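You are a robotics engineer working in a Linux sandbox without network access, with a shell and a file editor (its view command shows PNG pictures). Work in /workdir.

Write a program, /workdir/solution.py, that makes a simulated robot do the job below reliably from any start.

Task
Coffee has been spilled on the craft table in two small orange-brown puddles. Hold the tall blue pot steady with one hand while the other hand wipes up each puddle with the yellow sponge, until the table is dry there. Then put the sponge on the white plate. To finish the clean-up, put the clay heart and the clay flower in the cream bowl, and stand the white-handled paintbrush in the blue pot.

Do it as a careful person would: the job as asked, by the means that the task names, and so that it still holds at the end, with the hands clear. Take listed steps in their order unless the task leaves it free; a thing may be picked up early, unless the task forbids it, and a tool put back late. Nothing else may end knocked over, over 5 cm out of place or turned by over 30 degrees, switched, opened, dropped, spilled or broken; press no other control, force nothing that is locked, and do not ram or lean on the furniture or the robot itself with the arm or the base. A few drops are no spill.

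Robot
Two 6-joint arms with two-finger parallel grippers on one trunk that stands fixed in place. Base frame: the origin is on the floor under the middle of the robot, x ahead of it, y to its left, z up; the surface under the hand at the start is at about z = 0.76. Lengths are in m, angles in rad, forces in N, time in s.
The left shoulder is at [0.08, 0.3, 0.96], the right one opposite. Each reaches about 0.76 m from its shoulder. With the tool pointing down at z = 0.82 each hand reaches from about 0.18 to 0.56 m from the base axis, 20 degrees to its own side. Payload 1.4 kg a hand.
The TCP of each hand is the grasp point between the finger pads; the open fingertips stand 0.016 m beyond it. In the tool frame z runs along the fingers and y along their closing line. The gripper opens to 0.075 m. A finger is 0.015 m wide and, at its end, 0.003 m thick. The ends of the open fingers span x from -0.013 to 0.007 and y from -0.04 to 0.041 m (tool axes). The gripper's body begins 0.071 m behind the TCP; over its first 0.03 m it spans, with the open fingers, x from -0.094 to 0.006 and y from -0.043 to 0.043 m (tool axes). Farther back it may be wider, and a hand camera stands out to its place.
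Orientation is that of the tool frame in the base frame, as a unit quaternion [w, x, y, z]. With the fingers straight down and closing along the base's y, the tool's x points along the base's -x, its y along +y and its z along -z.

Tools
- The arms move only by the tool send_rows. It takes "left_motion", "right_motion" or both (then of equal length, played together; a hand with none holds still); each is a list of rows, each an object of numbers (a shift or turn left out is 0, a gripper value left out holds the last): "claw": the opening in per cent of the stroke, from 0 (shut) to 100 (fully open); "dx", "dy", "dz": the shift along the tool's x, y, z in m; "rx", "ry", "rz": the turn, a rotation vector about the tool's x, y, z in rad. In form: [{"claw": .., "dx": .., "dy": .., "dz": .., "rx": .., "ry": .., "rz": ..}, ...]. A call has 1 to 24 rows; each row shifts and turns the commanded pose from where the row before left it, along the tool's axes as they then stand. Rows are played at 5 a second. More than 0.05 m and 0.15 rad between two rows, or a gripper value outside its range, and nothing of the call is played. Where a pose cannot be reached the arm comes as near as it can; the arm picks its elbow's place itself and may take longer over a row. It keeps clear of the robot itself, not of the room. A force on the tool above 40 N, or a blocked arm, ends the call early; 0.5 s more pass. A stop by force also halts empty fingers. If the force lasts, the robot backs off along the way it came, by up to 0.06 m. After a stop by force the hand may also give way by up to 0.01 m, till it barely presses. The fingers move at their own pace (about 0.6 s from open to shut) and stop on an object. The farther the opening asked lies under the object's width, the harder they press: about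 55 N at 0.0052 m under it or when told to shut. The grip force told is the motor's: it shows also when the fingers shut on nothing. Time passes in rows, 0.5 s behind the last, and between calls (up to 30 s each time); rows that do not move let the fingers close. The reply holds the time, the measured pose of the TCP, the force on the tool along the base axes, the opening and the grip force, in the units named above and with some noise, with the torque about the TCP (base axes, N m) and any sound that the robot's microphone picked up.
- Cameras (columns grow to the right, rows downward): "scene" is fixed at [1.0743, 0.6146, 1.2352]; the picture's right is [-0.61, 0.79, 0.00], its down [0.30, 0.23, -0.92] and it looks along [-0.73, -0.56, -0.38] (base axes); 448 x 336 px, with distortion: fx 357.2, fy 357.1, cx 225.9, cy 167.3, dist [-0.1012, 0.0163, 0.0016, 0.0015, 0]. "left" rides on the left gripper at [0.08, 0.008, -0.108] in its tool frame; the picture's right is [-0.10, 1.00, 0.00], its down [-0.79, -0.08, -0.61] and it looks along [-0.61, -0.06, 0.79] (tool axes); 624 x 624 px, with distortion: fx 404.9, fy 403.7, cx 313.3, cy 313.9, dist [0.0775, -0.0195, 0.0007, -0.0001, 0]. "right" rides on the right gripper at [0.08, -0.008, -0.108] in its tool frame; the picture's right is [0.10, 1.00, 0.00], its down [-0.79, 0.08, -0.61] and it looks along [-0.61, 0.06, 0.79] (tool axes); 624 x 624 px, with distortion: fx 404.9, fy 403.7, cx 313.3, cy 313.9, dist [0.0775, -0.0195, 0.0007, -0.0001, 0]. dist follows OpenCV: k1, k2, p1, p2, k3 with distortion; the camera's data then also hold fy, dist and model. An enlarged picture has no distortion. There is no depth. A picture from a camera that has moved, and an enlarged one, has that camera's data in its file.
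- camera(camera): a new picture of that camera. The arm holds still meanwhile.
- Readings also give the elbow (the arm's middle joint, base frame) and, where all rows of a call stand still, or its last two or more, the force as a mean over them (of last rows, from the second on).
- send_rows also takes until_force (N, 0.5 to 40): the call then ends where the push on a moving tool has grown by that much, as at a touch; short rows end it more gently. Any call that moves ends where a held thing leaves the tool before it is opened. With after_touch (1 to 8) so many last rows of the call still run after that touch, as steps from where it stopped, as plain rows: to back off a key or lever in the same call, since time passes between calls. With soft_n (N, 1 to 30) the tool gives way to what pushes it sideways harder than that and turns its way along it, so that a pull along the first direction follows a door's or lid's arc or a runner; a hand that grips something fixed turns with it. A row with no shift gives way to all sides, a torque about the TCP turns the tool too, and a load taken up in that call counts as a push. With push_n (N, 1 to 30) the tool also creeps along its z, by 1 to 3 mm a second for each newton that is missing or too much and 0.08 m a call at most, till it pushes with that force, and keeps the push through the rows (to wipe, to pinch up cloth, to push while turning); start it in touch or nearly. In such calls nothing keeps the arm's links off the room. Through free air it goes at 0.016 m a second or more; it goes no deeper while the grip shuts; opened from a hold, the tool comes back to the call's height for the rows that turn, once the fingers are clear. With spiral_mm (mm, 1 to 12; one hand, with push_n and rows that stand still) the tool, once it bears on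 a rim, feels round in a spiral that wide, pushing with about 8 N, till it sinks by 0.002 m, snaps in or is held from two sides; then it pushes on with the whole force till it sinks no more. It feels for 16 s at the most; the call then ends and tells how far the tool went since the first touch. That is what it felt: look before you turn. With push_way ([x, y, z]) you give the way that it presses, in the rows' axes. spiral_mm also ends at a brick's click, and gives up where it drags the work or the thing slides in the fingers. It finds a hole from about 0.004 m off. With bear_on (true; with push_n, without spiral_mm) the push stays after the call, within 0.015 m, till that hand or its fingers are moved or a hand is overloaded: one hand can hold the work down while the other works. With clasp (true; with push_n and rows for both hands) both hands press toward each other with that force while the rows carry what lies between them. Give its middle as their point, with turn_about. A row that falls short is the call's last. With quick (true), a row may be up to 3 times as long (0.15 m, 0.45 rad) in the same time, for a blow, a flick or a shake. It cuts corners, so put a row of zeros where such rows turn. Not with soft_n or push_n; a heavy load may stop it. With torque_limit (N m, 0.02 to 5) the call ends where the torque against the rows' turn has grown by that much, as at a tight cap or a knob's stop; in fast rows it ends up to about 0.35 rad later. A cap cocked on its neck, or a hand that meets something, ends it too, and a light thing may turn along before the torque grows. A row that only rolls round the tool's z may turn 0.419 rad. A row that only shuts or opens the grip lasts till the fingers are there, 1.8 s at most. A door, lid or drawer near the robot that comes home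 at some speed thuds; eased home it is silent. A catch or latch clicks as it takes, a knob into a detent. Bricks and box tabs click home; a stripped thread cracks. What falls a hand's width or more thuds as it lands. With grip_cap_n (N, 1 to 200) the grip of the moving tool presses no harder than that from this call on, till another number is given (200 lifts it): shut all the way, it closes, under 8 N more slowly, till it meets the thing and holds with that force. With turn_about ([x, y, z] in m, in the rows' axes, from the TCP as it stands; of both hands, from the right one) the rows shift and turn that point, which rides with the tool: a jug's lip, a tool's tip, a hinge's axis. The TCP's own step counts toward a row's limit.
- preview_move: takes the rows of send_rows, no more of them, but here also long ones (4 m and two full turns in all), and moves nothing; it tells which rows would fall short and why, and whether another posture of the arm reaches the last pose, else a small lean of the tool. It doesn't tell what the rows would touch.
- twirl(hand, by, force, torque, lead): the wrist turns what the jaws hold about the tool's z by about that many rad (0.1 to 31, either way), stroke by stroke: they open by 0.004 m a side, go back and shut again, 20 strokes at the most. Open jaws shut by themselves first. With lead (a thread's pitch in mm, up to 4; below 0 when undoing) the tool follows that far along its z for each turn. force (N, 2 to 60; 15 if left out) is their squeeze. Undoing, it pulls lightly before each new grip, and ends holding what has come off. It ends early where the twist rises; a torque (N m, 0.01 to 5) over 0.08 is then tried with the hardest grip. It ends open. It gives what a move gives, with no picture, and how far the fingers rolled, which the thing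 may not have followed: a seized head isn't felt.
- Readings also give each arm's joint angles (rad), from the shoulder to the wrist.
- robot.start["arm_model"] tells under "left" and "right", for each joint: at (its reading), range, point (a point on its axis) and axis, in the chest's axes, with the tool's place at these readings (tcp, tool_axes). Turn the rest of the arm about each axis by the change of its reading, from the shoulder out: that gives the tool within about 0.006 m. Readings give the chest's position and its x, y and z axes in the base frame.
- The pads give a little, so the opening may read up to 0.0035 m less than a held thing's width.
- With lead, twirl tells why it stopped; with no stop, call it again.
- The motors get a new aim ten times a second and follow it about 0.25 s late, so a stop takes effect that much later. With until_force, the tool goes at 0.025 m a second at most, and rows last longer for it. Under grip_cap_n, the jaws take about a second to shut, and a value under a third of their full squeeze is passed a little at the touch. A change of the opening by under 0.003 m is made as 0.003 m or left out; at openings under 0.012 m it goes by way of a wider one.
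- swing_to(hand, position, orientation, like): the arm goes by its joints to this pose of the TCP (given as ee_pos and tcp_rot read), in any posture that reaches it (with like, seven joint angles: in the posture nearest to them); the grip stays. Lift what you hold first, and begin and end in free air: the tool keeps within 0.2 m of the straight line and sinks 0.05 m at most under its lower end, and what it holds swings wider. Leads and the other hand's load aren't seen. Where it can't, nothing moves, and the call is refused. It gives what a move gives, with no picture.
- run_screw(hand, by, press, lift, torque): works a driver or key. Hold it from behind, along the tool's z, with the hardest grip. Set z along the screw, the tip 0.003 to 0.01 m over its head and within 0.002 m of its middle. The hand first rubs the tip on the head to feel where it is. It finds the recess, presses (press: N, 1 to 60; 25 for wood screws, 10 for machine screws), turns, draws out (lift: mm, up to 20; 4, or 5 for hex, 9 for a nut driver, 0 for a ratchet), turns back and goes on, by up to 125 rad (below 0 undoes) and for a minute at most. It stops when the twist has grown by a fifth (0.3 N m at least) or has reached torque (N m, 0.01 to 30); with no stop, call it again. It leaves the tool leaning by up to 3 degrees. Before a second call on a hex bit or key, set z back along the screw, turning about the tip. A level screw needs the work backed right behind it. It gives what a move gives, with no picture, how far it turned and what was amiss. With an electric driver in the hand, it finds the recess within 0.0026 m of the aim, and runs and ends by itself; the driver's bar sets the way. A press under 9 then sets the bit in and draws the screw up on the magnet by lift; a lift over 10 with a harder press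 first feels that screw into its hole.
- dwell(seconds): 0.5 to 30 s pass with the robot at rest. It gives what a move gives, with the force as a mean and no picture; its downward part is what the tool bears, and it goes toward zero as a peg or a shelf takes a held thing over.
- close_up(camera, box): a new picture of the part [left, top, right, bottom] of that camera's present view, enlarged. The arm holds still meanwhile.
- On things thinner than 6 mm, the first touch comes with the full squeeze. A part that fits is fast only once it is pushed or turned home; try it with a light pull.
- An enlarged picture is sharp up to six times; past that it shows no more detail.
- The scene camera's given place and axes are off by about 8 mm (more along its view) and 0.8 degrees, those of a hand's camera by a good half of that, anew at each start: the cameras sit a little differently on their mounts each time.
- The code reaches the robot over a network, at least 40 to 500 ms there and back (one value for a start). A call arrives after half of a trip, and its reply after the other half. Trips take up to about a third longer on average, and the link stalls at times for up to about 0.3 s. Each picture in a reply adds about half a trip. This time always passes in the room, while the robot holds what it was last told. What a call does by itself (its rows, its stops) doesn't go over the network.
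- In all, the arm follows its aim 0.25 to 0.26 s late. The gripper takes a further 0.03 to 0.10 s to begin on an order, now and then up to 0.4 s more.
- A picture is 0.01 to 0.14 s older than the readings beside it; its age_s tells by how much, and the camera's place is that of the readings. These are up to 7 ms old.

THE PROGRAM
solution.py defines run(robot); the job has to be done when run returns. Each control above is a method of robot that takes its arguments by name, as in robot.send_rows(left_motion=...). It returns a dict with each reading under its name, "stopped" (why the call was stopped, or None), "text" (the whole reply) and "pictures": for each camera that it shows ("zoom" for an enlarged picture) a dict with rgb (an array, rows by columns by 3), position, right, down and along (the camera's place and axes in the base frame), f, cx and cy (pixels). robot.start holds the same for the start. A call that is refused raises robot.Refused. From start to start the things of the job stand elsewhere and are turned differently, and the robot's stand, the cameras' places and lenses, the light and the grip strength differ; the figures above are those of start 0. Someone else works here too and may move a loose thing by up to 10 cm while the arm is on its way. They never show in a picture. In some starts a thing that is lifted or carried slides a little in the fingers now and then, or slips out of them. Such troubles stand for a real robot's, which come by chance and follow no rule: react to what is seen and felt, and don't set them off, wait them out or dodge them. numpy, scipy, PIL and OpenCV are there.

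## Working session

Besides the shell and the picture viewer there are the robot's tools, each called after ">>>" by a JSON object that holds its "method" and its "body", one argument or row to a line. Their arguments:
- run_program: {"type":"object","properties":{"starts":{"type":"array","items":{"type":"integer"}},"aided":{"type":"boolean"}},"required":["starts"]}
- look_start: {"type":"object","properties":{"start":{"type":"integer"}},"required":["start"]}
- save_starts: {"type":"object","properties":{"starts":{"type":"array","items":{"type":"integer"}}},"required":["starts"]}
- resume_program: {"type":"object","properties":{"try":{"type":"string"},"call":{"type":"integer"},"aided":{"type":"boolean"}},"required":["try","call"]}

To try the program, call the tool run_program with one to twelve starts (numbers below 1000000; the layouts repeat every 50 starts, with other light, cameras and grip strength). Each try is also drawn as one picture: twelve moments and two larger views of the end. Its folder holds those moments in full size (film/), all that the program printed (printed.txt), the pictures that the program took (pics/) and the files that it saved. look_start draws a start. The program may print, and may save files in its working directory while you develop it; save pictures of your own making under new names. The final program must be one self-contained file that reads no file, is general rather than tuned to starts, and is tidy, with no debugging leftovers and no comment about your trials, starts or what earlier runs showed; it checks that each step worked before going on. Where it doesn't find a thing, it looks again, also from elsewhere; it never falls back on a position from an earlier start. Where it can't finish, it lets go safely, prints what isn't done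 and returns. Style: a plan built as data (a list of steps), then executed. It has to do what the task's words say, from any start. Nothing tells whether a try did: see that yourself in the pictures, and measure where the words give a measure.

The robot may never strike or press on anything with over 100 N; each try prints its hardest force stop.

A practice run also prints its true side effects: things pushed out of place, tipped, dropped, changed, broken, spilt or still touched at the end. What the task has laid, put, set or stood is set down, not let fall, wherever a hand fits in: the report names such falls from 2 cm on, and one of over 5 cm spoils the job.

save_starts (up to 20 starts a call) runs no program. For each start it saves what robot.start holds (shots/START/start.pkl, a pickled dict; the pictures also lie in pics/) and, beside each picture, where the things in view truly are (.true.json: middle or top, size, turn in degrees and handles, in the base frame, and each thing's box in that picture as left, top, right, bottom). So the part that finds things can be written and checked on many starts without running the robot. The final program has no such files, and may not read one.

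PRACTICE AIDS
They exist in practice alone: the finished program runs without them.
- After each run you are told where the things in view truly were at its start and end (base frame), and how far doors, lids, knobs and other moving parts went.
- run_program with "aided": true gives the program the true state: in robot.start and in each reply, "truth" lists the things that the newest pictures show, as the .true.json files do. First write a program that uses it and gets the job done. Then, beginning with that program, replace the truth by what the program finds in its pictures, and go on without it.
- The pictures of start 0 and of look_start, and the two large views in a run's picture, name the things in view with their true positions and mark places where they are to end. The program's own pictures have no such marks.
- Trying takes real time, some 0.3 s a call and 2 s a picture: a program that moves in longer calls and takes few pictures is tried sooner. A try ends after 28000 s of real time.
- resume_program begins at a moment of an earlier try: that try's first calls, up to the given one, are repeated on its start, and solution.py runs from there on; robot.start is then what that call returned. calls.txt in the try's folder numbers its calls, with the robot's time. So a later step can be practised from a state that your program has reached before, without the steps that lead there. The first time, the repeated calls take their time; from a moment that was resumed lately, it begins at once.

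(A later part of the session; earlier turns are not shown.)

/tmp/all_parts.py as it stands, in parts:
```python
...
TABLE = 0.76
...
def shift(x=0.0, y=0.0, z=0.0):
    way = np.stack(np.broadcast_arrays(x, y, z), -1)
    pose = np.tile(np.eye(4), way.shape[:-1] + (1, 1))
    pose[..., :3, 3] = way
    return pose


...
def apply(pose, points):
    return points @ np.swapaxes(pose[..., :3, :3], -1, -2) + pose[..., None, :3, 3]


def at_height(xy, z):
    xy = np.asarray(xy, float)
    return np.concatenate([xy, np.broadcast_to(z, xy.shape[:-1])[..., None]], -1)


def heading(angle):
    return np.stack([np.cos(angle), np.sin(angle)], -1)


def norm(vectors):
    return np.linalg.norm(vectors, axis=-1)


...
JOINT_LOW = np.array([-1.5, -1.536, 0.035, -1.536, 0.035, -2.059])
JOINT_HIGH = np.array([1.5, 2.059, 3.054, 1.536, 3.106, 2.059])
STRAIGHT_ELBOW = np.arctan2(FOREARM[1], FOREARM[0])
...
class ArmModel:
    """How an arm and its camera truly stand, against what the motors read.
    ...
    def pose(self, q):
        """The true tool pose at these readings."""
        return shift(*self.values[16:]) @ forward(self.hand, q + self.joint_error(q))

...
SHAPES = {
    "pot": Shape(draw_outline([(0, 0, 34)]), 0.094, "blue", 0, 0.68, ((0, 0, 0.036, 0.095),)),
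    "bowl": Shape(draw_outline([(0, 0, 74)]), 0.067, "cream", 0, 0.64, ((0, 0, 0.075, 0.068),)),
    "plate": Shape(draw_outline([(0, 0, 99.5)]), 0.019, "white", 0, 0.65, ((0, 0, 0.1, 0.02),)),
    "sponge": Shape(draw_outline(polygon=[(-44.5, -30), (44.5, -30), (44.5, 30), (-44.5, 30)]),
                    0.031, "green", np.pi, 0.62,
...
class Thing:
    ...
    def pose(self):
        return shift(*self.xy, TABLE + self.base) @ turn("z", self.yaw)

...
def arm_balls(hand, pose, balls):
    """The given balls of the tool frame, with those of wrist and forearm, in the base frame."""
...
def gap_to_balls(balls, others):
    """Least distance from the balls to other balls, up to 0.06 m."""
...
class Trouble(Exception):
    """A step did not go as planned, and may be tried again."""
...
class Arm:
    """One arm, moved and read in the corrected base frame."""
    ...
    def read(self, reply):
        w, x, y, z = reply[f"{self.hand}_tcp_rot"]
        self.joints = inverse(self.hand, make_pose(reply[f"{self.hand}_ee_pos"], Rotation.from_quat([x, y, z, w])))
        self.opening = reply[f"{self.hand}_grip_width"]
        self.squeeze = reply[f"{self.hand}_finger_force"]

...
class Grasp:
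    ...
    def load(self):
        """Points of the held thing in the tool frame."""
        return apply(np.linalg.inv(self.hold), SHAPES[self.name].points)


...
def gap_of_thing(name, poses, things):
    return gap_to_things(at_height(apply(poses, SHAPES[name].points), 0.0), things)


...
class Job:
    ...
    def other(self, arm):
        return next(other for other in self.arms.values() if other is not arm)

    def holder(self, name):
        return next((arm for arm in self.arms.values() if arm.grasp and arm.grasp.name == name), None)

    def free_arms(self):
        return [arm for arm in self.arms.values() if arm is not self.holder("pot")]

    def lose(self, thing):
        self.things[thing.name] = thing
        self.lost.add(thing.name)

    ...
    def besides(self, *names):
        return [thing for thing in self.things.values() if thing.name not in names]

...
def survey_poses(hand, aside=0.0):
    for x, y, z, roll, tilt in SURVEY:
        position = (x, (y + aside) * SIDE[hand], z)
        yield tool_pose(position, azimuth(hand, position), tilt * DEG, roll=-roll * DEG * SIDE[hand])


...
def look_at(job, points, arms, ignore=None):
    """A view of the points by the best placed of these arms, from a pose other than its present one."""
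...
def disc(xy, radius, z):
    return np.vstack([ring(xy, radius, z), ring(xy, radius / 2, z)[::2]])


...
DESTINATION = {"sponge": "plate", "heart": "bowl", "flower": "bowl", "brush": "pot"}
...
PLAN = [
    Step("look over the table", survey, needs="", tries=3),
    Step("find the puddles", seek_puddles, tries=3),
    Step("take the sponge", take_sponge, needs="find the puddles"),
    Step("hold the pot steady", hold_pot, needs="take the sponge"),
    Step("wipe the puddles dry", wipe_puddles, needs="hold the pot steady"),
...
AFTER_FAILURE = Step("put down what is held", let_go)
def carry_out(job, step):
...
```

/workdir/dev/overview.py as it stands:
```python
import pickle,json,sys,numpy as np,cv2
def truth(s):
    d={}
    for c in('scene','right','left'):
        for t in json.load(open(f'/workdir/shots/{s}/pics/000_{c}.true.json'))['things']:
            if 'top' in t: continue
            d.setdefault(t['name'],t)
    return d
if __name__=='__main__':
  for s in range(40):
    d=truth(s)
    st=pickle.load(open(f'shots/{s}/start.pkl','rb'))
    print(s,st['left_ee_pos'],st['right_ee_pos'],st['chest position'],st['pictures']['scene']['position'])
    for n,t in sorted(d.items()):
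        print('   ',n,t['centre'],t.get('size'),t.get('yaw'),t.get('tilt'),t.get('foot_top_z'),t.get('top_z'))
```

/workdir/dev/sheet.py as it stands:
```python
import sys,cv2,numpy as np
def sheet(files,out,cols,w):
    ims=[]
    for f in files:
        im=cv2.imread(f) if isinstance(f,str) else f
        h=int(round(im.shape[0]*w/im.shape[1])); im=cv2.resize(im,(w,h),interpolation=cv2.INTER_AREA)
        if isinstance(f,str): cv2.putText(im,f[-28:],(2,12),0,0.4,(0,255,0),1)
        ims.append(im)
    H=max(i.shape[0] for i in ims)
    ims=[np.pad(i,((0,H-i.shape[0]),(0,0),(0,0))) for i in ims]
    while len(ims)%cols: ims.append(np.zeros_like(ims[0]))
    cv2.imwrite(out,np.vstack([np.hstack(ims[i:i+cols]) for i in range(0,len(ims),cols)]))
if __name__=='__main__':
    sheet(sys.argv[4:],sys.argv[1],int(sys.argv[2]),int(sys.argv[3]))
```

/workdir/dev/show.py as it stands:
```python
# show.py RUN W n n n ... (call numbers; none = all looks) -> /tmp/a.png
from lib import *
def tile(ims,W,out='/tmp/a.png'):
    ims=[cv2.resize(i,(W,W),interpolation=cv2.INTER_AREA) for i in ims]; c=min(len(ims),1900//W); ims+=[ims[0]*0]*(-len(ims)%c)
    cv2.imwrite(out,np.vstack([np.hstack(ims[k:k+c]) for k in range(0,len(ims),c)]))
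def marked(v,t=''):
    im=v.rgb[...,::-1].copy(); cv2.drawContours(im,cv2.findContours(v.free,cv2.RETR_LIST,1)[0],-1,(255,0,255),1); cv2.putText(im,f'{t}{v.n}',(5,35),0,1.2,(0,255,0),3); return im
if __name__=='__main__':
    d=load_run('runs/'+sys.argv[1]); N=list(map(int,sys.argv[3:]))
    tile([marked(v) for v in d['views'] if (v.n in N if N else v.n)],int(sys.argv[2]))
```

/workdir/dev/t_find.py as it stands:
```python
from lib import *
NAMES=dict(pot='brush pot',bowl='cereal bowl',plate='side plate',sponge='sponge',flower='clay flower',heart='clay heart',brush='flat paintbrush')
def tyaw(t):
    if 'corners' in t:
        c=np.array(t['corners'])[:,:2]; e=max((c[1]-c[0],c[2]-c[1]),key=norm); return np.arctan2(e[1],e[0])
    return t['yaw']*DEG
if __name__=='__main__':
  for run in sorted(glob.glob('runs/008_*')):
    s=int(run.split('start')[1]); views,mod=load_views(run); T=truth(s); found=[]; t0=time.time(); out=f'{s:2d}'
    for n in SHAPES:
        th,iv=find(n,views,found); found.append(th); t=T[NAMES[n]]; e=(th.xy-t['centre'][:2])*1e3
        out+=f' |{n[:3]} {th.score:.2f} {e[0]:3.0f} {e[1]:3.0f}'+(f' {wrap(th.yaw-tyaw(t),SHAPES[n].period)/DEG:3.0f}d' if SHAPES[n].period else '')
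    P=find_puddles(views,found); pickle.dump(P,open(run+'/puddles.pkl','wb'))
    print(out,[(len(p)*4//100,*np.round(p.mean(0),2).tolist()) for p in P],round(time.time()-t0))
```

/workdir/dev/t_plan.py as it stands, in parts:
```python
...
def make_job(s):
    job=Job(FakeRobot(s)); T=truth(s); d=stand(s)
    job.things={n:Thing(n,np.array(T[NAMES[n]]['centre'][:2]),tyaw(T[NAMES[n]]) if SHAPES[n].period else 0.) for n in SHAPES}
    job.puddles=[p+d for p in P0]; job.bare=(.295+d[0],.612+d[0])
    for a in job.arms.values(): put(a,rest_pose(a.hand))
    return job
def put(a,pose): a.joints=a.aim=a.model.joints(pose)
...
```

```bash
cd /workdir; for s in 29 39 57; do echo "=== $s"; grep -v "slide miss" runs/019_start$s/trace.txt | cut -c1-170 | awk 'NR>0' | tail -n 70; done
```

```text
=== 29
[28]    see plate(0.621,0.418,0) s1.00 v1.00
[28]    see sponge(0.550,0.139,-1) s0.85 v1.00
[28]    see flower(0.634,-0.133,56) s0.73 v1.00
[28]    see heart(0.688,-0.230,179) s0.89 v1.00
[28]    see brush(0.543,-0.141,82) s0.97 v1.00
[28] STEP find the puddles
[28] puddles [(915, [0.541, 0.019]), (893, [0.653, 0.088])] [0.4  0.72]
[28] STEP take the sponge
[30] grasp sponge left w60 tilt45 c0.3 [-0.004  0.   ]
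[32]    see sponge(0.554,0.142,-1) s0.78 v1.00
[35]    see sponge(0.556,0.147,0) s0.59 v0.32
[35]    see sponge(0.513,0.143,13) s0.50 v0.73
[38]    held w48.6 F6.5
[39]    inhand sponge [ 6.  0. -4.] tilt None 0 w 0.0484 at [0.512 0.143 0.851]
[39] STEP hold the pot steady
hold the pot steady: there is no way to hold the pot
[40] STEP put down what is held
[51] STEP put down what is held
[51] STEP let go of the pot
[51] STEP put the sponge on the plate
[53]    see sponge(0.505,0.177,61) s0.86 v1.00
[54] grasp sponge left w60 tilt30 c0.1 [-0.005  0.   ]
[57]    see sponge(0.505,0.180,61) s0.84 v1.00
[60]    see sponge(0.507,0.179,61) s0.72 v0.97
[62]    held w50.6 F4.9
[66]    see plate(0.622,0.420,0) s0.84 v0.34
[68]    see plate(0.627,0.421,0) s0.75 v0.33
[70]    see plate(0.627,0.421,0) s0.71 v0.34
[79]    see sponge(0.617,0.414,15) s0.89 v1.00
[79] STEP put the clay heart in the bowl
[81] grasp heart right w54 tilt40 c1.9 [ 0.015 -0.003]
[84]    see heart(0.689,-0.230,179) s0.92 v1.00
[87]    see heart(0.689,-0.231,180) s0.89 v1.00
[90]    held w54.6 F28.6
[91]    inhand heart [0. 1. 1.] tilt 1 1 w 0.0546 at [ 0.655 -0.215  0.836]
[94]    see bowl(0.517,-0.380,0) s0.88 v0.71
[95]    inhand heart [-1. -3.  1.] tilt 12 12 w 0.0546 at [ 0.522 -0.382  0.84 ]
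[96]    see bowl(0.517,-0.379,0) s0.74 v0.66
[98]    see bowl(0.518,-0.379,0) s0.71 v0.53
[102]    TRUTH moved heart [ 0.52  -0.38   0.781] [ 0.519 -0.379  0.774] -121.0 0
[105]    see heart(0.516,-0.381,-122) s0.81 v1.00
[105] STEP put the clay flower in the bowl
[106] grasp flower right w52 tilt40 c1.4 [ 0.015 -0.011]
[109]    see flower(0.633,-0.131,56) s0.66 v0.99
[112]    see flower(0.632,-0.130,56) s0.39 v1.00
[112]    see flower(0.712,-0.173,106) s0.53 v0.87
[115]    held w53.2 F39.9
[116]    inhand flower [ 2. -1.  1.] tilt 2 1 w 0.0532 at [ 0.601 -0.153  0.844]
[119]    see bowl(0.523,-0.382,0) s0.74 v0.33
[121]    see bowl(0.520,-0.382,0) s0.99 v0.21
[123]    see bowl(0.506,-0.388,0) s0.43 v0.03
[123]    see bowl(0.456,-0.413,0) s0.47 v0.08
[133]    see flower(0.513,-0.379,46) s0.58 v1.00
[133] STEP stand the paintbrush in the pot
[134] grasp brush right w7 tilt15 c0.1 [0.031 0.   ]
[138]    see brush(0.542,-0.138,81) s1.11 v0.74
[138]    see brush(0.549,-0.088,82) s0.90 v0.99
[141]    see brush(0.542,-0.137,81) s1.10 v0.68
[141]    see brush(0.550,-0.088,82) s0.96 v0.96
[145]    held w5.9 F51.3
[146]    inhand brush [ 2. -1.  1.] tilt 1 1 w 0.0059 at [ 0.534 -0.165  0.835]
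[147]    inhand brush [6. 2. 0.] tilt 44 44 w 0.0059 at [ 0.555 -0.132  0.931]
[148]    inhand brush [ 9. -0. -2.] tilt 73 73 w 0.0059 at [ 0.465 -0.127  1.021]
[151]    see pot(0.446,-0.127,0) s1.05 v0.83
[153]    see pot(0.446,-0.123,0) s1.05 v0.69
[155]    see pot(0.448,-0.127,0) s1.11 v0.37
[159]    TRUTH moved brush [ 0.455 -0.137  0.854] [ 0.458 -0.138  0.845] -48.0 60
[164]    brush score 0.91
[164] STEP take the hands clear
Not done: hold the pot steady; wipe the puddles dry
=== 39
[84] STEP put the sponge on the plate
[88]    inhand sponge [ 3. -1.  2.] tilt None 1 w 0.0469 at [0.433 0.384 0.811]
[89]    see plate(0.438,0.374,0) s0.66 v0.29
[89]    see plate(0.441,0.369,0) s0.66 v0.31
[91]    see plate(0.441,0.374,0) s0.58 v0.30
[91]    see plate(0.442,0.369,0) s0.63 v0.29
[93]    see plate(0.439,0.385,0) s0.69 v0.18
[93]    see plate(0.453,0.375,0) s0.63 v0.22
[101]    see sponge(0.437,0.386,135) s0.92 v0.99
[101] STEP put the clay heart in the bowl
[102] grasp heart right w50 tilt30 c1.3 [-0.01  -0.001]
[105]    see heart(0.552,-0.291,-25) s0.84 v1.00
[109]    see heart(0.551,-0.291,-25) s0.77 v1.00
[113]    held w49.9 F30.4
[114]    inhand heart [-0.  0. -1.] tilt 1 0 w 0.0499 at [ 0.523 -0.305  0.846]
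[117]    see bowl(0.560,-0.467,0) s0.98 v0.63
[119]    see bowl(0.559,-0.467,0) s0.99 v0.63
[121]    see bowl(0.559,-0.467,0) s0.92 v0.59
[127]    TRUTH moved heart [ 0.56  -0.466  0.782] [ 0.558 -0.463  0.774] -103.0 0
[130]    see heart(0.557,-0.463,-102) s0.85 v1.00
[130] STEP put the clay flower in the bowl
[131] grasp flower right w57 tilt30 c1.3 [0.01  0.012]
[134]    see flower(0.618,-0.192,-2) s0.69 v1.00
[138]    see flower(0.618,-0.191,-1) s0.61 v1.00
[141]    held w58.7 F41.4
[142]    inhand flower [ 1. -0.  2.] tilt 1 1 w 0.0587 at [ 0.589 -0.207  0.851]
[145]    see bowl(0.560,-0.466,0) s0.87 v0.30
[145]    see bowl(0.671,-0.364,0) s0.44 v0.51
[147]    see bowl(0.563,-0.467,0) s0.89 v0.32
[149]    see bowl(0.562,-0.466,0) s1.16 v0.27
[159]    see flower(0.561,-0.466,-58) s0.60 v1.00
[159] STEP stand the paintbrush in the pot
[160] grasp brush right w7 tilt0 c0.1 [0.033 0.   ]
[163]    see brush(0.384,-0.254,101) s1.09 v0.79
[166]    see brush(0.384,-0.254,101) s1.11 v0.71
[171]    held w6.1 F48.5
[172]    inhand brush [-0. -0. 25.] tilt 27 0 w 0.0073 at [ 0.384 -0.264  0.81 ]
stand the paintbrush in the pot: the brush did not come up
[174]    inhand brush [ 3.  3. 22.] tilt 74 48 w 0.0061 at [ 0.465 -0.182  0.924]
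[177]    see pot(0.482,-0.147,0) s1.06 v0.94
[179]    see pot(0.483,-0.146,0) s1.08 v0.77
[180]    inhand brush [ 4.  0. 19.] tilt 110 82 w 0.0061 at [ 0.497 -0.124  0.891]
[181]    see pot(0.484,-0.150,0) s1.09 v0.70
[182]    inhand brush [ 1.  2. 24.] tilt 117 84 w 0.0061 at [ 0.503 -0.118  0.864]
[183]    inhand brush [-2.  2. 27.] tilt 122 83 w 0.0061 at [ 0.503 -0.115  0.857]
[186]    TRUTH moved brush [ 0.503 -0.115  0.858] [ 0.514 -0.088  0.828] -122.0 134
[191]    brush score 0.4
[193]    brush score 0.31
[195]    brush score 0.3
[197]    brush score 0.33
stand the paintbrush in the pot: the brush is not seen in its place
[199]    see pot(0.484,-0.146,0) s1.05 v1.00
[201]    see brush(0.551,-0.051,99) s0.47 v0.82
[203]    see brush(0.571,-0.105,-73) s0.69 v0.69
[205]    see brush(0.547,-0.102,-90) s0.67 v0.63
[207]    see brush(0.543,-0.076,-94) s0.59 v0.60
[209]    see brush(0.543,-0.052,-101) s0.40 v0.77
[211]    see brush(0.545,-0.043,87) s0.43 v0.84
[213]    see brush(0.359,-0.241,-110) s0.15 v1.00
[215]    see brush(0.631,-0.227,94) s0.32 v0.76
[217]    see brush(0.542,-0.061,-97) s0.46 v0.72
[219]    see brush(0.614,-0.257,95) s0.27 v0.81
[221]    see brush(0.552,-0.067,99) s0.54 v0.84
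[224]    see brush(0.666,-0.601,-127) s0.45 v1.00
[226]    see brush(0.635,0.431,93) s0.22 v0.90
[228]    see brush(0.642,0.661,-152) s0.46 v1.00
stand the paintbrush in the pot: the brush is nowhere to be seen
[228] STEP put down what is held
[228] STEP take the hands clear
Not done: stand the paintbrush in the pot
=== 57
[32]    see sponge(0.500,0.144,-0) s0.86 v1.00
[35]    see sponge(0.501,0.146,0) s0.68 v0.98
[38]    held w49.7 F5.3
[39]    inhand sponge [ 4. -1.  2.] tilt None 0 w 0.0466 at [0.464 0.142 0.853]
[39] STEP hold the pot steady
[40] grasp pot right w5 tilt10 c0.0 [-0.007 -0.033]
[43]    see pot(0.429,-0.117,0) s1.10 v0.90
[46]    see pot(0.432,-0.119,0) s1.15 v0.73
[48]    held w7.0 F45.9
[48] STEP wipe the puddles dry
[54]    inhand sponge [ 2.  4. -4.] tilt None 4 w 0.0466 at [0.513 0.01  0.776]
[55]    inhand sponge [-3. -1. -0.] tilt None 3 w 0.0466 at [0.515 0.03  0.776]
[58]    inhand sponge [ 3. -1.  3.] tilt None 2 w 0.0466 at [0.443 0.04  0.794]
[60]    wet 0
[63]    inhand sponge [ 1. -4. -0.] tilt None 15 w 0.0466 at [0.537 0.07  0.865]
[65]    inhand sponge [-0. -0. -3.] tilt None 1 w 0.0466 at [0.62  0.084 0.777]
[69]    inhand sponge [ 3. -1.  0.] tilt None 1 w 0.0466 at [0.57  0.078 0.793]
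[72]    inhand sponge [-3. -2. -1.] tilt None 50 w 0.0466 at [0.611 0.071 0.965]
[73]    wet 0
[73] STEP let go of the pot
[77] STEP put the sponge on the plate
[80]    inhand sponge [ 0. -5. -1.] tilt None 0 w 0.0466 at [0.579 0.339 0.826]
[82]    see plate(0.581,0.343,0) s0.93 v0.35
[84]    see plate(0.581,0.343,0) s0.89 v0.32
[86]    see plate(0.583,0.342,0) s0.82 v0.33
[94]    see sponge(0.578,0.343,0) s0.94 v1.00
[94] STEP put the clay heart in the bowl
[95] grasp heart right w50 tilt25 c1.2 [0.009 0.001]
[98]    see heart(0.603,-0.281,-173) s0.99 v1.00
[102]    see heart(0.603,-0.284,-173) s0.94 v1.00
[105]    held w50.8 F27.7
[106]    inhand heart [-4. -1.  1.] tilt 0 1 w 0.0508 at [ 0.581 -0.266  0.844]
[107]    inhand heart [-3.  3.  1.] tilt 13 13 w 0.0508 at [ 0.526 -0.442  0.887]
[109]    see bowl(0.522,-0.454,0) s0.97 v0.65
[111]    see bowl(0.521,-0.453,0) s0.97 v0.68
[113]    see bowl(0.521,-0.453,0) s0.94 v0.65
[118]    TRUTH moved heart [ 0.524 -0.45   0.782] [ 0.521 -0.452  0.774] -121.0 0
[121]    see heart(0.523,-0.452,-121) s0.87 v1.00
[121] STEP put the clay flower in the bowl
[122] grasp flower right w51 tilt40 c1.5 [-0.013  0.03 ]
[126]    see flower(0.628,-0.037,54) s0.59 v1.00
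[129]    see flower(0.629,-0.038,53) s0.67 v0.87
[132]    held w53.2 F42.1
[133]    inhand flower [-0. -3.  3.] tilt 2 2 w 0.0532 at [ 0.59  -0.035  0.843]
[136]    see bowl(0.521,-0.457,0) s0.87 v0.70
[138]    see bowl(0.521,-0.457,0) s0.77 v0.58
[140]    see bowl(0.522,-0.457,0) s0.81 v0.50
[147]    TRUTH moved flower [ 0.52  -0.46   0.803] [ 0.516 -0.457  0.798] 17.0 2
[150]    see flower(0.517,-0.457,18) s0.57 v1.00
[150] STEP stand the paintbrush in the pot
[151] grasp brush left w7 tilt45 c0.5 [ 0.057 -0.   ]
[155]    see brush(0.532,-0.144,108) s0.98 v1.00
[158]    see brush(0.532,-0.143,107) s1.26 v0.51
[163]    held w5.9 F45.0
[164]    inhand brush [ 3. -2.  0.] tilt 1 0 w 0.0059 at [ 0.518 -0.106  0.837]
[165]    inhand brush [-2. -3. -2.] tilt 71 70 w 0.0059 at [ 0.482 -0.128  0.975]
[166]    inhand brush [-4.  2. -4.] tilt 96 94 w 0.0059 at [ 0.422 -0.117  0.981]
stand the paintbrush in the pot: no hand can get a view
stand the paintbrush in the pot: no hand can get a view
stand the paintbrush in the pot: no hand can get a view
stand the paintbrush in the pot: no hand can get a view
stand the paintbrush in the pot: no hand can get a view
stand the paintbrush in the pot: no hand can get a view
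stand the paintbrush in the pot: no hand can get a view
stand the paintbrush in the pot: no hand can get a view
[180] STEP put down what is held
[182]    inhand brush [-3. -1. -1.] tilt 60 59 w 0.0059 at [ 0.473 -0.025  0.974]
[183]    inhand brush [ 3. -1. -0.] tilt 2 1 w 0.0059 at [0.458 0.063 0.886]
[192] STEP take the hands clear
Not done: stand the paintbrush in the pot
```

View /workdir/runs/019_start39/film.png

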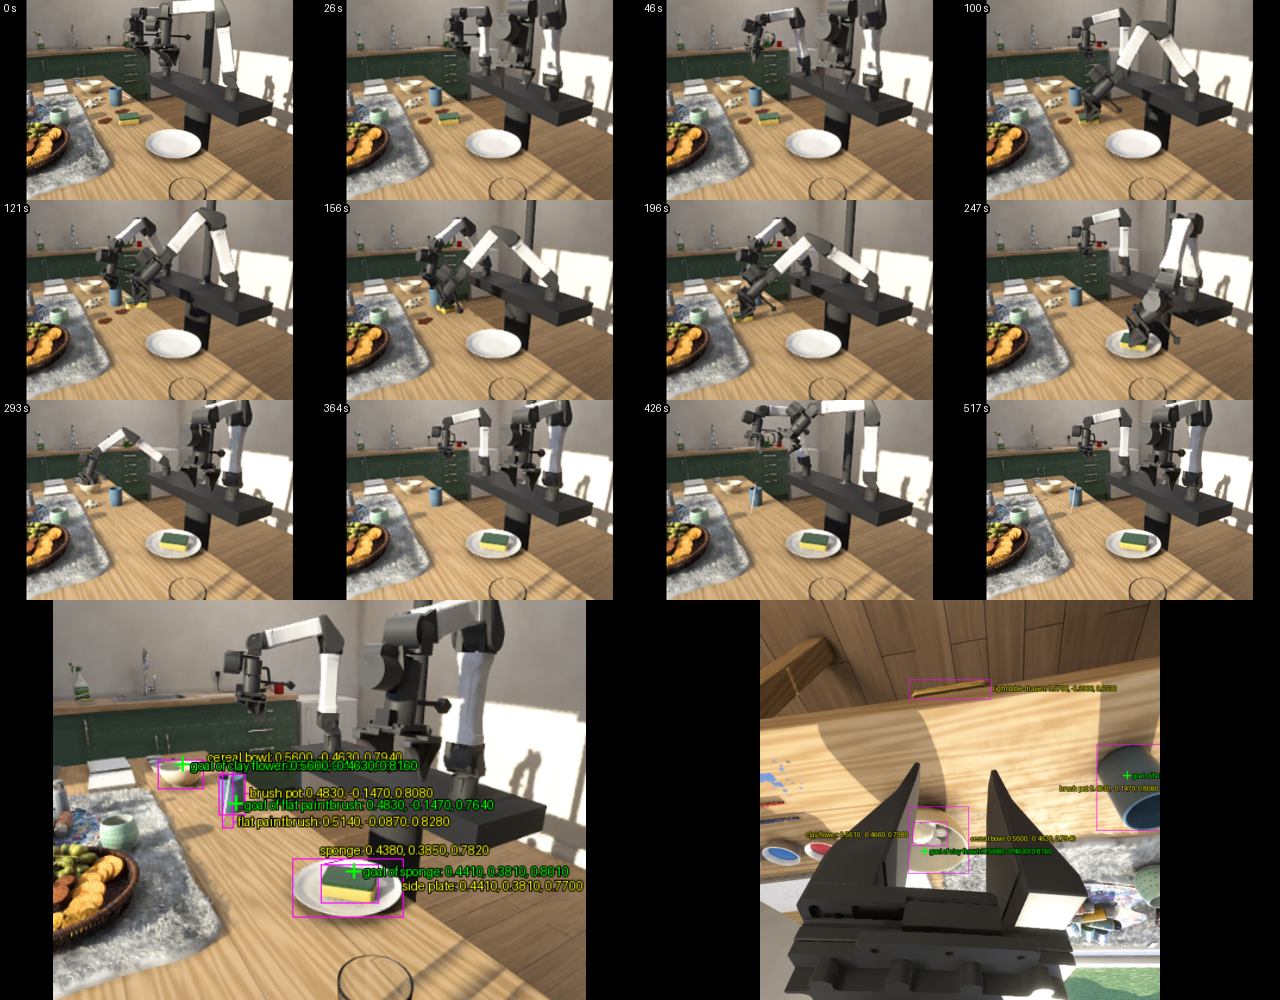

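```bash
cd /workdir && cat dev/lib.py dev/t_inhand.py dev/t_plan.py dev/ed.py; ls runs | wc -l; ls dev
```

```text
import glob,sys,pickle,json,time,os
sys.path.insert(0,'/workdir/dev')
_src=''.join(open(f).read() for f in sorted(glob.glob('/workdir/parts/p*.py')))
open(f'/tmp/all_parts.py','w').write(_src)
exec(compile(_src,'/tmp/all_parts.py','exec'))
np.set_printoptions(precision=4,suppress=True,linewidth=190)
from overview import truth
from sheet import sheet
def load_views(run):
    views,M,tips=pickle.load(open(run+'/m.pkl','rb')); mod={h:ArmModel(h,v) for h,v in pickle.load(open(run+'/cal.pkl','rb')).items()}
    for v in views: v.pose=mod[v.hand].pose(v.joints)@mod[v.hand].mount()
    return views,mod
def load_run(run):
    d=pickle.load(open(run+'/log.pkl','rb')); V=[]
    for n,x in d['views']:
        v=View.__new__(View); v.__dict__={k:(cv2.imdecode(y,-1) if k in('rgb','free') else y) for k,y in x.items()}; v.n=n; V.append(v)
    d['views']=V; d['by']={v.n:v for v in V}; d['survey']=[v for v in V if v.n==0]; return d
from show import *
import re
def cases(pat):
  for run in sorted(glob.glob(pat)):
    if not os.path.exists(run+'/log.pkl'): continue
    T=open(f'{run}/trace.txt').read()
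    M=list(re.finditer(r'grasp brush (\w+) w7 tilt(\S+) c\S+ \[\s*(\S+)',T))
    if not M: continue
    m=M[-1]; h=m[1]; N=sorted({int(k) for k in re.findall(r'\[(\d+)\]    see pot',T[m.end():])})[:3]
    if len(N)<3: continue
    d=load_run(run); out=[]
    for n in N:
        class R: start=d['log'][n-2][2]
        arm=Arm(R,h); arm.model=ArmModel(h,d['cal'][h])
        G=[g for g in grasps('brush') if abs(np.degrees(np.arcsin(-g.hold[2,0]))-float(m[2]))<1 and abs(g.hold[0,3]-float(m[3]))<.0007]
        arm.grasp=max(G,key=lambda g:(arm.pose@np.linalg.inv(g.hold))[2,0])
        tr={t['name']:t for t in d['log'][n-1][2].get('truth') or [] if 'centre' in t}
        out.append((arm,d['by'][n],tr.get('flat paintbrush')))
    yield run[5:],out
if __name__=='__main__':
  ims=[]
  for r,C in cases(sys.argv[1]):
    arm,v,tr=C[0]; g=arm.grasp
    x,z,a=every(np.arange(-.03,.031,.004),np.arange(-.012,.013,.002),np.arange(-35,36,1.)*DEG)
    t0=time.time(); P=arm.pose@shift(x,0,z+.012)@turn('y',a)@shift(z=-.012)@np.linalg.inv(g.hold)
    sc=brush_scores(v,P); k=sc.argmax(); near=abs(a)<5*DEG
    print(r,f'{sc[k]:.2f}',x[k].round(4),z[k].round(4),round(a[k]/DEG),'near',sc[near].max().round(2),'far',sc[abs(a)>9*DEG].max().round(2),f'{time.time()-t0:.1f}s')
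    im=marked(v,r[-2:]+' ')
    for p in v.project(apply(P[k],np.array([[-.093,0,.004],[.093,0,.004]]))): cv2.circle(im,tuple(p.astype(int)),9,(0,0,255),2)
    ims.append(im)
  tile(ims,310)
from t_find import *
P0=pickle.load(open('runs/008_start26/puddles.pkl','rb'))
class FakeRobot:
    def __init__(s,n): s.start=pickle.load(open(f'shots/{n}/start.pkl','rb'))
def stand(s):
    if s in(31,37): return np.array([.1 if s==31 else .05,.05])
    T=truth(s); d=T.get('red paint dish')
    if d: return np.array(d['centre'][:2])-(.55,-.63)
    return np.array([np.clip(np.ceil((max(T[NAMES[n]]['centre'][0]+r for n,r in(('heart',.028),('flower',.036),('sponge',.15)))-.625)/.05)*.05,0,.1),0 if T['sponge']['centre'][1]>.125 else -.05])
def make_job(s):
    job=Job(FakeRobot(s)); T=truth(s); d=stand(s)
    job.things={n:Thing(n,np.array(T[NAMES[n]]['centre'][:2]),tyaw(T[NAMES[n]]) if SHAPES[n].period else 0.) for n in SHAPES}
    job.puddles=[p+d for p in P0]; job.bare=(.295+d[0],.612+d[0])
    for a in job.arms.values(): put(a,rest_pose(a.hand))
    return job
def put(a,pose): a.joints=a.aim=a.model.joints(pose)
def desc(r):
    c,a,g=r
    return 'NONE      ' if a is None else f'{a.hand[0]}{c:4.1f} t{np.degrees(np.arcsin(-g.hold[2,0])):3.0f}'
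if __name__=='__main__':
  for s in map(int,sys.argv[1:]) if sys.argv[1:] else range(40):
    job=make_job(s); A=list(job.arms.values()); th=job.things; out=f'{s:2d}'
    for n,tg in(('sponge',lambda:[wiping(p,job.besides('sponge')) for p in job.puddles[::-1]]+[lying_in('sponge',th['plate'],0)]),('pot',lambda:[]),('heart',lambda:[lying_in('heart',th['bowl'],0)]),('flower',lambda:[lying_in('flower',th['bowl'],.012)]),('brush',lambda:[standing_in(th['pot'])])):
        t0=time.time(); r=job.best_grasp(th[n],A[1:] if n=='pot' else A,tg()); out+=f' |{n[:3]} {desc(r)} {time.time()-t0:4.1f}s'
        if r[1] is None: out+='['+desc(job.best_grasp(th[n],A,[]))+']'
        if n!='pot': del th[n]
    print(out,flush=True)
import glob
def F(n): return glob.glob(f'/workdir/parts/p{n}_*.py')[0]
def sub(n,a,b):
    s=open(F(n)).read(); assert a in s,(n,a); open(F(n),'w').write(s.replace(a,b))
def span(n,a,b,new):
    "replace from the start of a up to (not including) b; b=None: to the end"
    s=open(F(n)).read(); i=s.index(a); j=s.index(b,i+1) if b else len(s); open(F(n),'w').write(s[:i]+new+s[j:])
71
ba0.py
ba1.py
ba2.py
base.py
build.sh
calls.py
e2.py
e3.py
e4.py
e5.py
e6.py
e7.py
ed.py
kin0.py
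layouts.py
lib.py
mk.sh
overview.py
rec.py
resume.py
sheet.py
show.py
t_cal.py
t_check.py
t_false.py
t_find.py
t_inhand.py
t_moved.py
t_ov.py
t_plan.py
t_pot.py
t_room.py
t_shape.py
t_stiff.py
t_survey.py
t_touch.py
t_wood.py
trace.py
truepose.py
```

```bash
cd /workdir && cat dev/t_moved.py dev/show.py dev/resume.py
```

```text
# random displacements by "someone": can the planner still do the job?
from t_plan import *
def how(job,n,arms,tg):
    th=job.things; A=list(job.arms.values())
    if job.best_grasp(th[n],arms,tg())[1]: return '.'
    if job.best_grasp(th[n],A,[job.parking(n,arms,tg())])[1]: return 'park'
    if job.best_push(th[n],arms,tg())[1]: return 'push'
    for d in('pot','bowl'):
        if job.best_grasp(th[d],A,[job.aside(th[d],th[n],arms,tg)])[1]: return d
    return 'STUCK'
def case(s,name,xy):
    job=make_job(s); th=job.things; job.homes={n:t.xy for n,t in th.items()}; A=list(job.arms.values())
    th[name]=replace(th[name],xy=np.array(xy)); out=[]
    for n in('sponge','heart','flower','brush'):
        tg=lambda:[wiping(p,job.besides('sponge')) for p in job.puddles]+[destination(job,n)]
        out.append(how(job,n,A[:1] if n=='sponge' else A,tg)); del th[n]; job.puddles=[]; job.put_away.append(n)
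    print(s,name,job.homes[name],'->',np.round(xy,3),*out,flush=True)
if __name__=='__main__':
    if sys.argv[1]=='one': case(int(sys.argv[2]),sys.argv[3],list(map(float,sys.argv[4:6]))); sys.exit()
    rng=np.random.default_rng(int(sys.argv[1]))
    for _ in range(int(sys.argv[2])):
        s=int(rng.integers(40)); job=make_job(s); name=rng.choice(['pot','pot','bowl','plate','sponge','heart','flower','brush']); t=job.things[name]
        for k in range(100):
            d=heading(rng.uniform(0,7))*rng.uniform(.05,.1); P=shift(*np.outer(d,np.linspace(.3,1,5)))@t.pose
            pts=apply(P[-1],SHAPES[name].points)
            if gap_of_thing(name,P,job.besides(name)).min()>.003 and pts[:,0].min()>job.bare[0] and pts[:,0].max()<job.bare[1]+.01: break
        case(s,name,t.xy+d)
# show.py RUN W n n n ... (call numbers; none = all looks) -> /tmp/a.png
from lib import *
def tile(ims,W,out='/tmp/a.png'):
    ims=[cv2.resize(i,(W,W),interpolation=cv2.INTER_AREA) for i in ims]; c=min(len(ims),1900//W); ims+=[ims[0]*0]*(-len(ims)%c)
    cv2.imwrite(out,np.vstack([np.hstack(ims[k:k+c]) for k in range(0,len(ims),c)]))
def marked(v,t=''):
    im=v.rgb[...,::-1].copy(); cv2.drawContours(im,cv2.findContours(v.free,cv2.RETR_LIST,1)[0],-1,(255,0,255),1); cv2.putText(im,f'{t}{v.n}',(5,35),0,1.2,(0,255,0),3); return im
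if __name__=='__main__':
    d=load_run('runs/'+sys.argv[1]); N=list(map(int,sys.argv[3:]))
    tile([marked(v) for v in d['views'] if (v.n in N if N else v.n)],int(sys.argv[2]))
_run2=run
def run(robot):
    robot.start["pictures"]={h:robot.camera(camera=h)["pictures"][h] for h in SIDE}
    _run2(robot)
```

```bash
cd /workdir && cat dev/t_find.py | head -20; cat > dev/mkcal.py <<'E'
from lib import *
C=[]
for r in sorted(glob.glob('runs/*/log.pkl')):
    d=pickle.load(open(r,'rb'))
    if isinstance(d,dict) and 'cal' in d and abs(d['cal']['left'][3])>0: C.append((r,d['cal'],d.get('puddles')))
pickle.dump(C,open('dev/cals.pkl','wb')); print(len(C))
E
python3 dev/mkcal.py; grep -h puddles\ runs/019*/trace.txt
```

```text
from lib import *
NAMES=dict(pot='brush pot',bowl='cereal bowl',plate='side plate',sponge='sponge',flower='clay flower',heart='clay heart',brush='flat paintbrush')
def tyaw(t):
    if 'corners' in t:
        c=np.array(t['corners'])[:,:2]; e=max((c[1]-c[0],c[2]-c[1]),key=norm); return np.arctan2(e[1],e[0])
    return t['yaw']*DEG
if __name__=='__main__':
  for run in sorted(glob.glob('runs/008_*')):
    s=int(run.split('start')[1]); views,mod=load_views(run); T=truth(s); found=[]; t0=time.time(); out=f'{s:2d}'
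    for n in SHAPES:
        th,iv=find(n,views,found); found.append(th); t=T[NAMES[n]]; e=(th.xy-t['centre'][:2])*1e3
        out+=f' |{n[:3]} {th.score:.2f} {e[0]:3.0f} {e[1]:3.0f}'+(f' {wrap(th.yaw-tyaw(t),SHAPES[n].period)/DEG:3.0f}d' if SHAPES[n].period else '')
    P=find_puddles(views,found); pickle.dump(P,open(run+'/puddles.pkl','wb'))
    print(out,[(len(p)*4//100,*np.round(p.mean(0),2).tolist()) for p in P],round(time.time()-t0))
47
```

```bash
cd /workdir && grep -H "] puddles" runs/019*/trace.txt | cut -c1-150; cat > dev/sim.py <<'E'
# kinematic dry run of the whole PLAN with perfect perception: sim.py SEED COUNT [moved] | sim.py one LAYOUT SEED [moved]
import lib
from t_plan import *
import io,contextlib,traceback
CALS=pickle.load(open('dev/cals.pkl','rb'))
W={}
def true_things(job,skip=()): return [t for n,t in W['true'].items() if n not in skip and not(job.holder(n) and n not in('pot','bowl'))]
def drive(s,path):
    path=np.array(path); job=W['job']; W['calls']+=1+len(path)//24
    lim=np.minimum(path-JOINT_LOW,JOINT_HIGH-path).min()
    if lim<0 or (path[:,2]-STRAIGHT_ELBOW).min()<.05: print('!limit',s.hand,round(lim,3),traceback.extract_stack()[-3].name)
    o=job.other(s); B=arm_balls(s.hand,s.model.pose(path),s.balls)
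    g=gap_to_balls(B,arm_balls(o.hand,o.pose,o.balls)).min()
    if g<.005: print('!arms',round(g,3),traceback.extract_stack()[-3].name)
    s.joints=s.aim=path[-1]
def grip(s,opening,force=200):
    job=W['job']; W['calls']+=1
    if force<200:
        s.opening=W['grasp'].width-(.012 if W['grasp'].name=='sponge' else 0); s.squeeze=10; s.has=W['grasp']
    else:
        s.opening=opening; s.squeeze=0
        if getattr(s,'has',None):
            g,s.grasp=s.grasp,s.has; W['true'][s.has.name]=noisy(s.held); s.grasp=g; s.has=None
def noisy(t,k=1): return replace(t,xy=t.xy+W['rng'].normal(0,.002*k,2),yaw=t.yaw+W['rng'].normal(0,.015) if SHAPES[t.name].period else 0.)
_co=lib.close_on
def close_on(job,arm,g):
    W['grasp']=g; W['log'].append(f'{g.name[:2]}{arm.hand[0].upper()}{np.degrees(np.arcsin(-g.hold[2,0])):.0f}'); _co(job,arm,g)
def someone(job,name):
    if W['moved']!=name: return
    W['moved']=None; rng=W['rng']
    near=[n for n,t in W['true'].items() if n in job.things and not job.holder(n) and norm(t.xy-W['true'][name].xy)<.2]
    name=name if rng.random()<.6 else rng.choice(near); t=W['true'][name]
    for k in range(100):
        d=heading(rng.uniform(0,7))*rng.uniform(.05,.1); P=shift(*np.outer(d,np.linspace(.3,1,5)))@t.pose; pts=apply(P[-1],SHAPES[name].points)
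        if gap_of_thing(name,P,job.besides(name)).min()>.003 and pts[:,0].min()>job.bare[0] and pts[:,0].max()<job.bare[1]+.01:
            W['true'][name]=replace(t,xy=t.xy+d); W['log'].append(f'<{name} {t.xy.round(2)}>{(t.xy+d).round(2)}>'); return
def confirm(job,name,view):
    someone(job,name); t=W['true'][name]
    if norm(t.xy-job.things[name].xy)>.02: job.lose(t); raise Trouble('~moved')
    job.things[name]=replace(noisy(t),contents=job.things[name].contents); return job.things[name]
def seek(job,g):
    lib.look_at(job,disc(g.xy,SHAPES[g.name].size+.025,TABLE+SHAPES[g.name].level),job.free_arms(),g.name); return replace(noisy(W['true'][g.name]),contents=g.contents)
def wet_points(job,p,f): lib.look_at(job,at_height(p[::25],TABLE),job.free_arms()); return []
def lies_in_place(job,name):
    place=job.things[DESTINATION[name]]
    lib.look_at(job,disc(place.xy,.07,TABLE+.16) if name=='brush' else disc(place.xy,.05,TABLE+.03),job.free_arms(),'pot' if name=='brush' else None); return True
def survey(job):
    job.things={n:noisy(t,1.5) for n,t in W['true'].items()}; job.homes={n:t.xy for n,t in job.things.items()}
    for a in job.arms.values(): put(a,list(survey_poses(a.hand))[-1])
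_push=lib.push
def push(job,arm,t,way): W['log'].append('push'); _push(job,arm,t,way); W['true'][t.name]=noisy(job.things[t.name],2)
def look(job,arm): W['calls']+=1
Arm.drive=drive; Arm.grip=grip
for f in(close_on,confirm,seek,wet_points,lies_in_place,push,look): setattr(lib,f.__name__,f)
if os.path.exists('dev/sim_extra.py'): exec(open('dev/sim_extra.py').read())
def dry(s,seed,moved,verbose=False):
    rng=np.random.default_rng([s,seed]); job=make_job(s); job.robot.Refused=KeyboardInterrupt; job.robot.dwell=lambda **k:None
    cal=CALS[rng.integers(len(CALS))][1]
    for a in job.arms.values(): a.model=ArmModel(a.hand,cal[a.hand]); a.read=lambda r:None
    job.puddles=[p+rng.normal(0,.003,2) for p in job.puddles][::rng.choice([-1,1])]
    W.update(job=job,rng=rng,true=dict(job.things),log=[],calls=28,moved=rng.choice(list(SHAPES)) if moved else None)
    buf=io.StringIO(); t0=time.process_time(); undone=[]
    with contextlib.redirect_stdout(sys.stdout if verbose else buf):
        survey(job)
        for step in PLAN[2:]:
            if step.needs in undone or not carry_out(job,step): undone.append(step.text); carry_out(job,AFTER_FAILURE)
    msgs=Counter(l for l in buf.getvalue().split('\n') if l and '~moved' not in l)
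    print(s,seed,'FAIL' if undone else 'ok',W['calls'],f'{time.process_time()-t0:.0f}s',*W['log'],dict(msgs) or '',flush=True); return job
if __name__=='__main__':
    moved='moved' in sys.argv
    if sys.argv[1]=='one': dry(int(sys.argv[2]),int(sys.argv[3]),moved,True)
    else:
        for k in range(int(sys.argv[2])): dry(k%40,int(sys.argv[1])+k//40,moved)
E
export OMP_NUM_THREADS=1 OPENBLAS_NUM_THREADS=1; for k in 0 1 2; do python3 dev/sim.py one 29 $k;  python3 dev/sim.py one 7 $k; done
```

```text
runs/019_start17/trace.txt:[28] puddles [(983, [0.488, 0.021]), (925, [0.599, 0.091])] [0.344 0.666]
runs/019_start19/trace.txt:[28] puddles [(1003, [0.489, -0.031]), (922, [0.599, 0.039])] [0.346 0.666]
runs/019_start20/trace.txt:[28] puddles [(960, [0.44, 0.021]), (754, [0.549, 0.091])] [0.298 0.616]
runs/019_start21/trace.txt:[28] puddles [(926, [0.49, 0.07]), (689, [0.6, 0.141])] [0.35  0.668]
runs/019_start23/trace.txt:[28] puddles [(955, [0.488, 0.017]), (755, [0.598, 0.088])] [0.348 0.666]
runs/019_start25/trace.txt:[28] puddles [(953, [0.487, 0.07]), (713, [0.597, 0.142])] [0.348 0.666]
runs/019_start27/trace.txt:[28] puddles [(931, [0.486, -0.031]), (909, [0.598, 0.041])] [0.346 0.664]
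runs/019_start29/trace.txt:[28] puddles [(915, [0.541, 0.019]), (893, [0.653, 0.088])] [0.4  0.72]
runs/019_start33/trace.txt:[28] puddles [(911, [0.539, 0.02]), (871, [0.649, 0.09])] [0.4   0.712]
runs/019_start37/trace.txt:[28] puddles [(935, [0.489, 0.069]), (725, [0.599, 0.14])] [0.35  0.666]
runs/019_start39/trace.txt:[28] puddles [(929, [0.488, -0.03]), (741, [0.597, 0.041])] [0.348 0.664]
runs/019_start57/trace.txt:[28] puddles [(933, [0.489, 0.021]), (894, [0.598, 0.093])] [0.348 0.666]
hold the pot steady: there is no way to hold the pot
stand the paintbrush in the pot: the right arm has no clear way
stand the paintbrush in the pot: the right arm has no clear way
stand the paintbrush in the pot: the right arm has no clear way
stand the paintbrush in the pot: the right arm has no clear way
stand the paintbrush in the pot: the right arm has no clear way
stand the paintbrush in the pot: the right arm has no clear way
stand the paintbrush in the pot: the right arm has no clear way
stand the paintbrush in the pot: the right arm has no clear way
take the hands clear: the right arm has no clear way
take the hands clear: the right arm has no clear way
take the hands clear: the right arm has no clear way
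take the hands clear: the right arm has no clear way
take the hands clear: the right arm has no clear way
take the hands clear: the right arm has no clear way
take the hands clear: the right arm has no clear way
take the hands clear: the right arm has no clear way
29 0 FAIL 164 4s spL45 spL30 heR40 flR40 brR15 
stand the paintbrush in the pot: no hand can get a view
stand the paintbrush in the pot: no hand can get a view
stand the paintbrush in the pot: no hand can get a view
stand the paintbrush in the pot: no hand can get a view
stand the paintbrush in the pot: no hand can get a view
stand the paintbrush in the pot: no hand can get a view
stand the paintbrush in the pot: no hand can get a view
stand the paintbrush in the pot: no hand can get a view
7 0 FAIL 169 5s spL35 poR15 heR30 flR45 brL45 
hold the pot steady: there is no way to hold the pot
29 1 FAIL 168 3s spL45 spL30 heR45 flR40 brR15 
stand the paintbrush in the pot: no hand can get a view
stand the paintbrush in the pot: no hand can get a view
stand the paintbrush in the pot: no hand can get a view
stand the paintbrush in the pot: no hand can get a view
stand the paintbrush in the pot: no hand can get a view
stand the paintbrush in the pot: no hand can get a view
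stand the paintbrush in the pot: no hand can get a view
stand the paintbrush in the pot: no hand can get a view
7 1 FAIL 171 6s spL35 poR10 heR25 flR40 brL40 
hold the pot steady: there is no way to hold the pot
stand the paintbrush in the pot: the right arm has no clear way
stand the paintbrush in the pot: the right arm has no clear way
stand the paintbrush in the pot: the right arm has no clear way
stand the paintbrush in the pot: the right arm has no clear way
stand the paintbrush in the pot: the right arm has no clear way
stand the paintbrush in the pot: the right arm has no clear way
stand the paintbrush in the pot: the right arm has no clear way
stand the paintbrush in the pot: the right arm has no clear way
take the hands clear: the right arm has no clear way
take the hands clear: the right arm has no clear way
take the hands clear: the right arm has no clear way
take the hands clear: the right arm has no clear way
take the hands clear: the right arm has no clear way
take the hands clear: the right arm has no clear way
take the hands clear: the right arm has no clear way
take the hands clear: the right arm has no clear way
29 2 FAIL 165 6s spL45 spL30 heR45 flR40 brR15 
7 2 ok 173 5s spL40 poR10 heR25 flR40 brR-5 
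```

```bash
cd /workdir && export OMP_NUM_THREADS=1 OPENBLAS_NUM_THREADS=1; sed -i "s#/tmp/all_parts.py'#/tmp/all_parts.py'#" dev/lib.py; (python3 dev/sim.py 0 80 > /tmp/s0.txt 2>&1 &  python3 dev/sim.py 10 80 moved > /tmp/s1.txt 2>&1; wait); wc -l /tmp/s0.txt /tmp/s1.txt; grep -h "{\|FAIL\|Error" /tmp/s0.txt /tmp/s1.txt | cut -c1-330
```

```text
   80 /tmp/s0.txt
   80 /tmp/s1.txt
  160 total
7 0 FAIL 169 5s spL35 poR15 heR30 flR45 brL45 {'stand the paintbrush in the pot: no hand can get a view': 8}
12 0 FAIL 169 5s spL40 poR-5 heR30 flR35 brR5 {'take the hands clear: the right arm has no clear way': 8}
29 0 FAIL 164 5s spL45 spL30 heR40 flR40 brR15 {'hold the pot steady: there is no way to hold the pot': 1, 'stand the paintbrush in the pot: the right arm has no clear way': 8, 'take the hands clear: the right arm has no clear way': 8}
7 1 FAIL 171 6s spL35 poR10 heR25 flR40 brL40 {'stand the paintbrush in the pot: no hand can get a view': 8}
12 1 FAIL 173 6s spL40 poR-5 heR30 flR40 brR5 {'take the hands clear: the right arm has no clear way': 8}
28 1 ok 218 12s spL45 poR20 heR30 poR20 flR25 brR15 brR0 {'stand the paintbrush in the pot: the right arm has no clear way': 1}
29 1 FAIL 168 3s spL45 spL30 heR45 flR40 brR15 {'hold the pot steady: there is no way to hold the pot': 1}
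34 10 ok 174 6s spL30 poR0 <pot [ 0.43 -0.15]>[ 0.39 -0.07]> poR-10 heR20 flR25 brL30 {'!arms 0.005 withdraw': 1}
38 10 ok 239 13s spL45 poR25 <pot [ 0.56 -0.09]>[ 0.5  -0.04]> poR15 spL45 poR20 heR40 flR40 brR25 brR0 {'hold the pot steady: the sponge cannot be brought there in this grasp': 1}
7 11 FAIL 188 12s spL40 poR15 heR30 flR45 brL45 <brush [ 0.53 -0.14]>[ 0.58 -0.11]> push brL40 {'stand the paintbrush in the pot: no hand can get a view': 7}
8 11 ok 242 14s spL45 poR15 <pot [ 0.52 -0.11]>[ 0.48 -0.03]> poR15 spL45 poR15 heR40 flR40 brR40 brL5 {'hold the pot steady: the sponge cannot be brought there in this grasp': 1}
20 11 ok 203 6s spL35 poR15 heR25 <pot [ 0.43 -0.1 ]>[ 0.39 -0.18]> flR25 brR40 brL0 {'!limit left -0.075 withdraw': 1, '!limit left -0.045 rest': 1}
28 11 ok 193 13s spL40 <sponge [0.51 0.09]>[0.57 0.08]> spL40 poR15 heR30 poR15 flR25 brR15 {'!limit right -0.026 withdraw': 1}
29 11 FAIL 208 5s spL45 spL30 heR40 <heart [ 0.69 -0.22]>[ 0.63 -0.25]> heR35 flR40 brR15 brR0 {'hold the pot steady: there is no way to hold the pot': 1, '!limit right -0.009 set_down': 1, '!limit right -0.025 withdraw': 1, 'stand the paintbrush in the pot: the right arm has no clear way': 1}
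30 11 ok 215 17s spL40 poR15 heR25 push flR25 brR0 <pot [ 0.53 -0.14]>[ 0.49 -0.09]> brR0 {'stand the paintbrush in the pot: the brush cannot be brought there in this grasp': 1}
```

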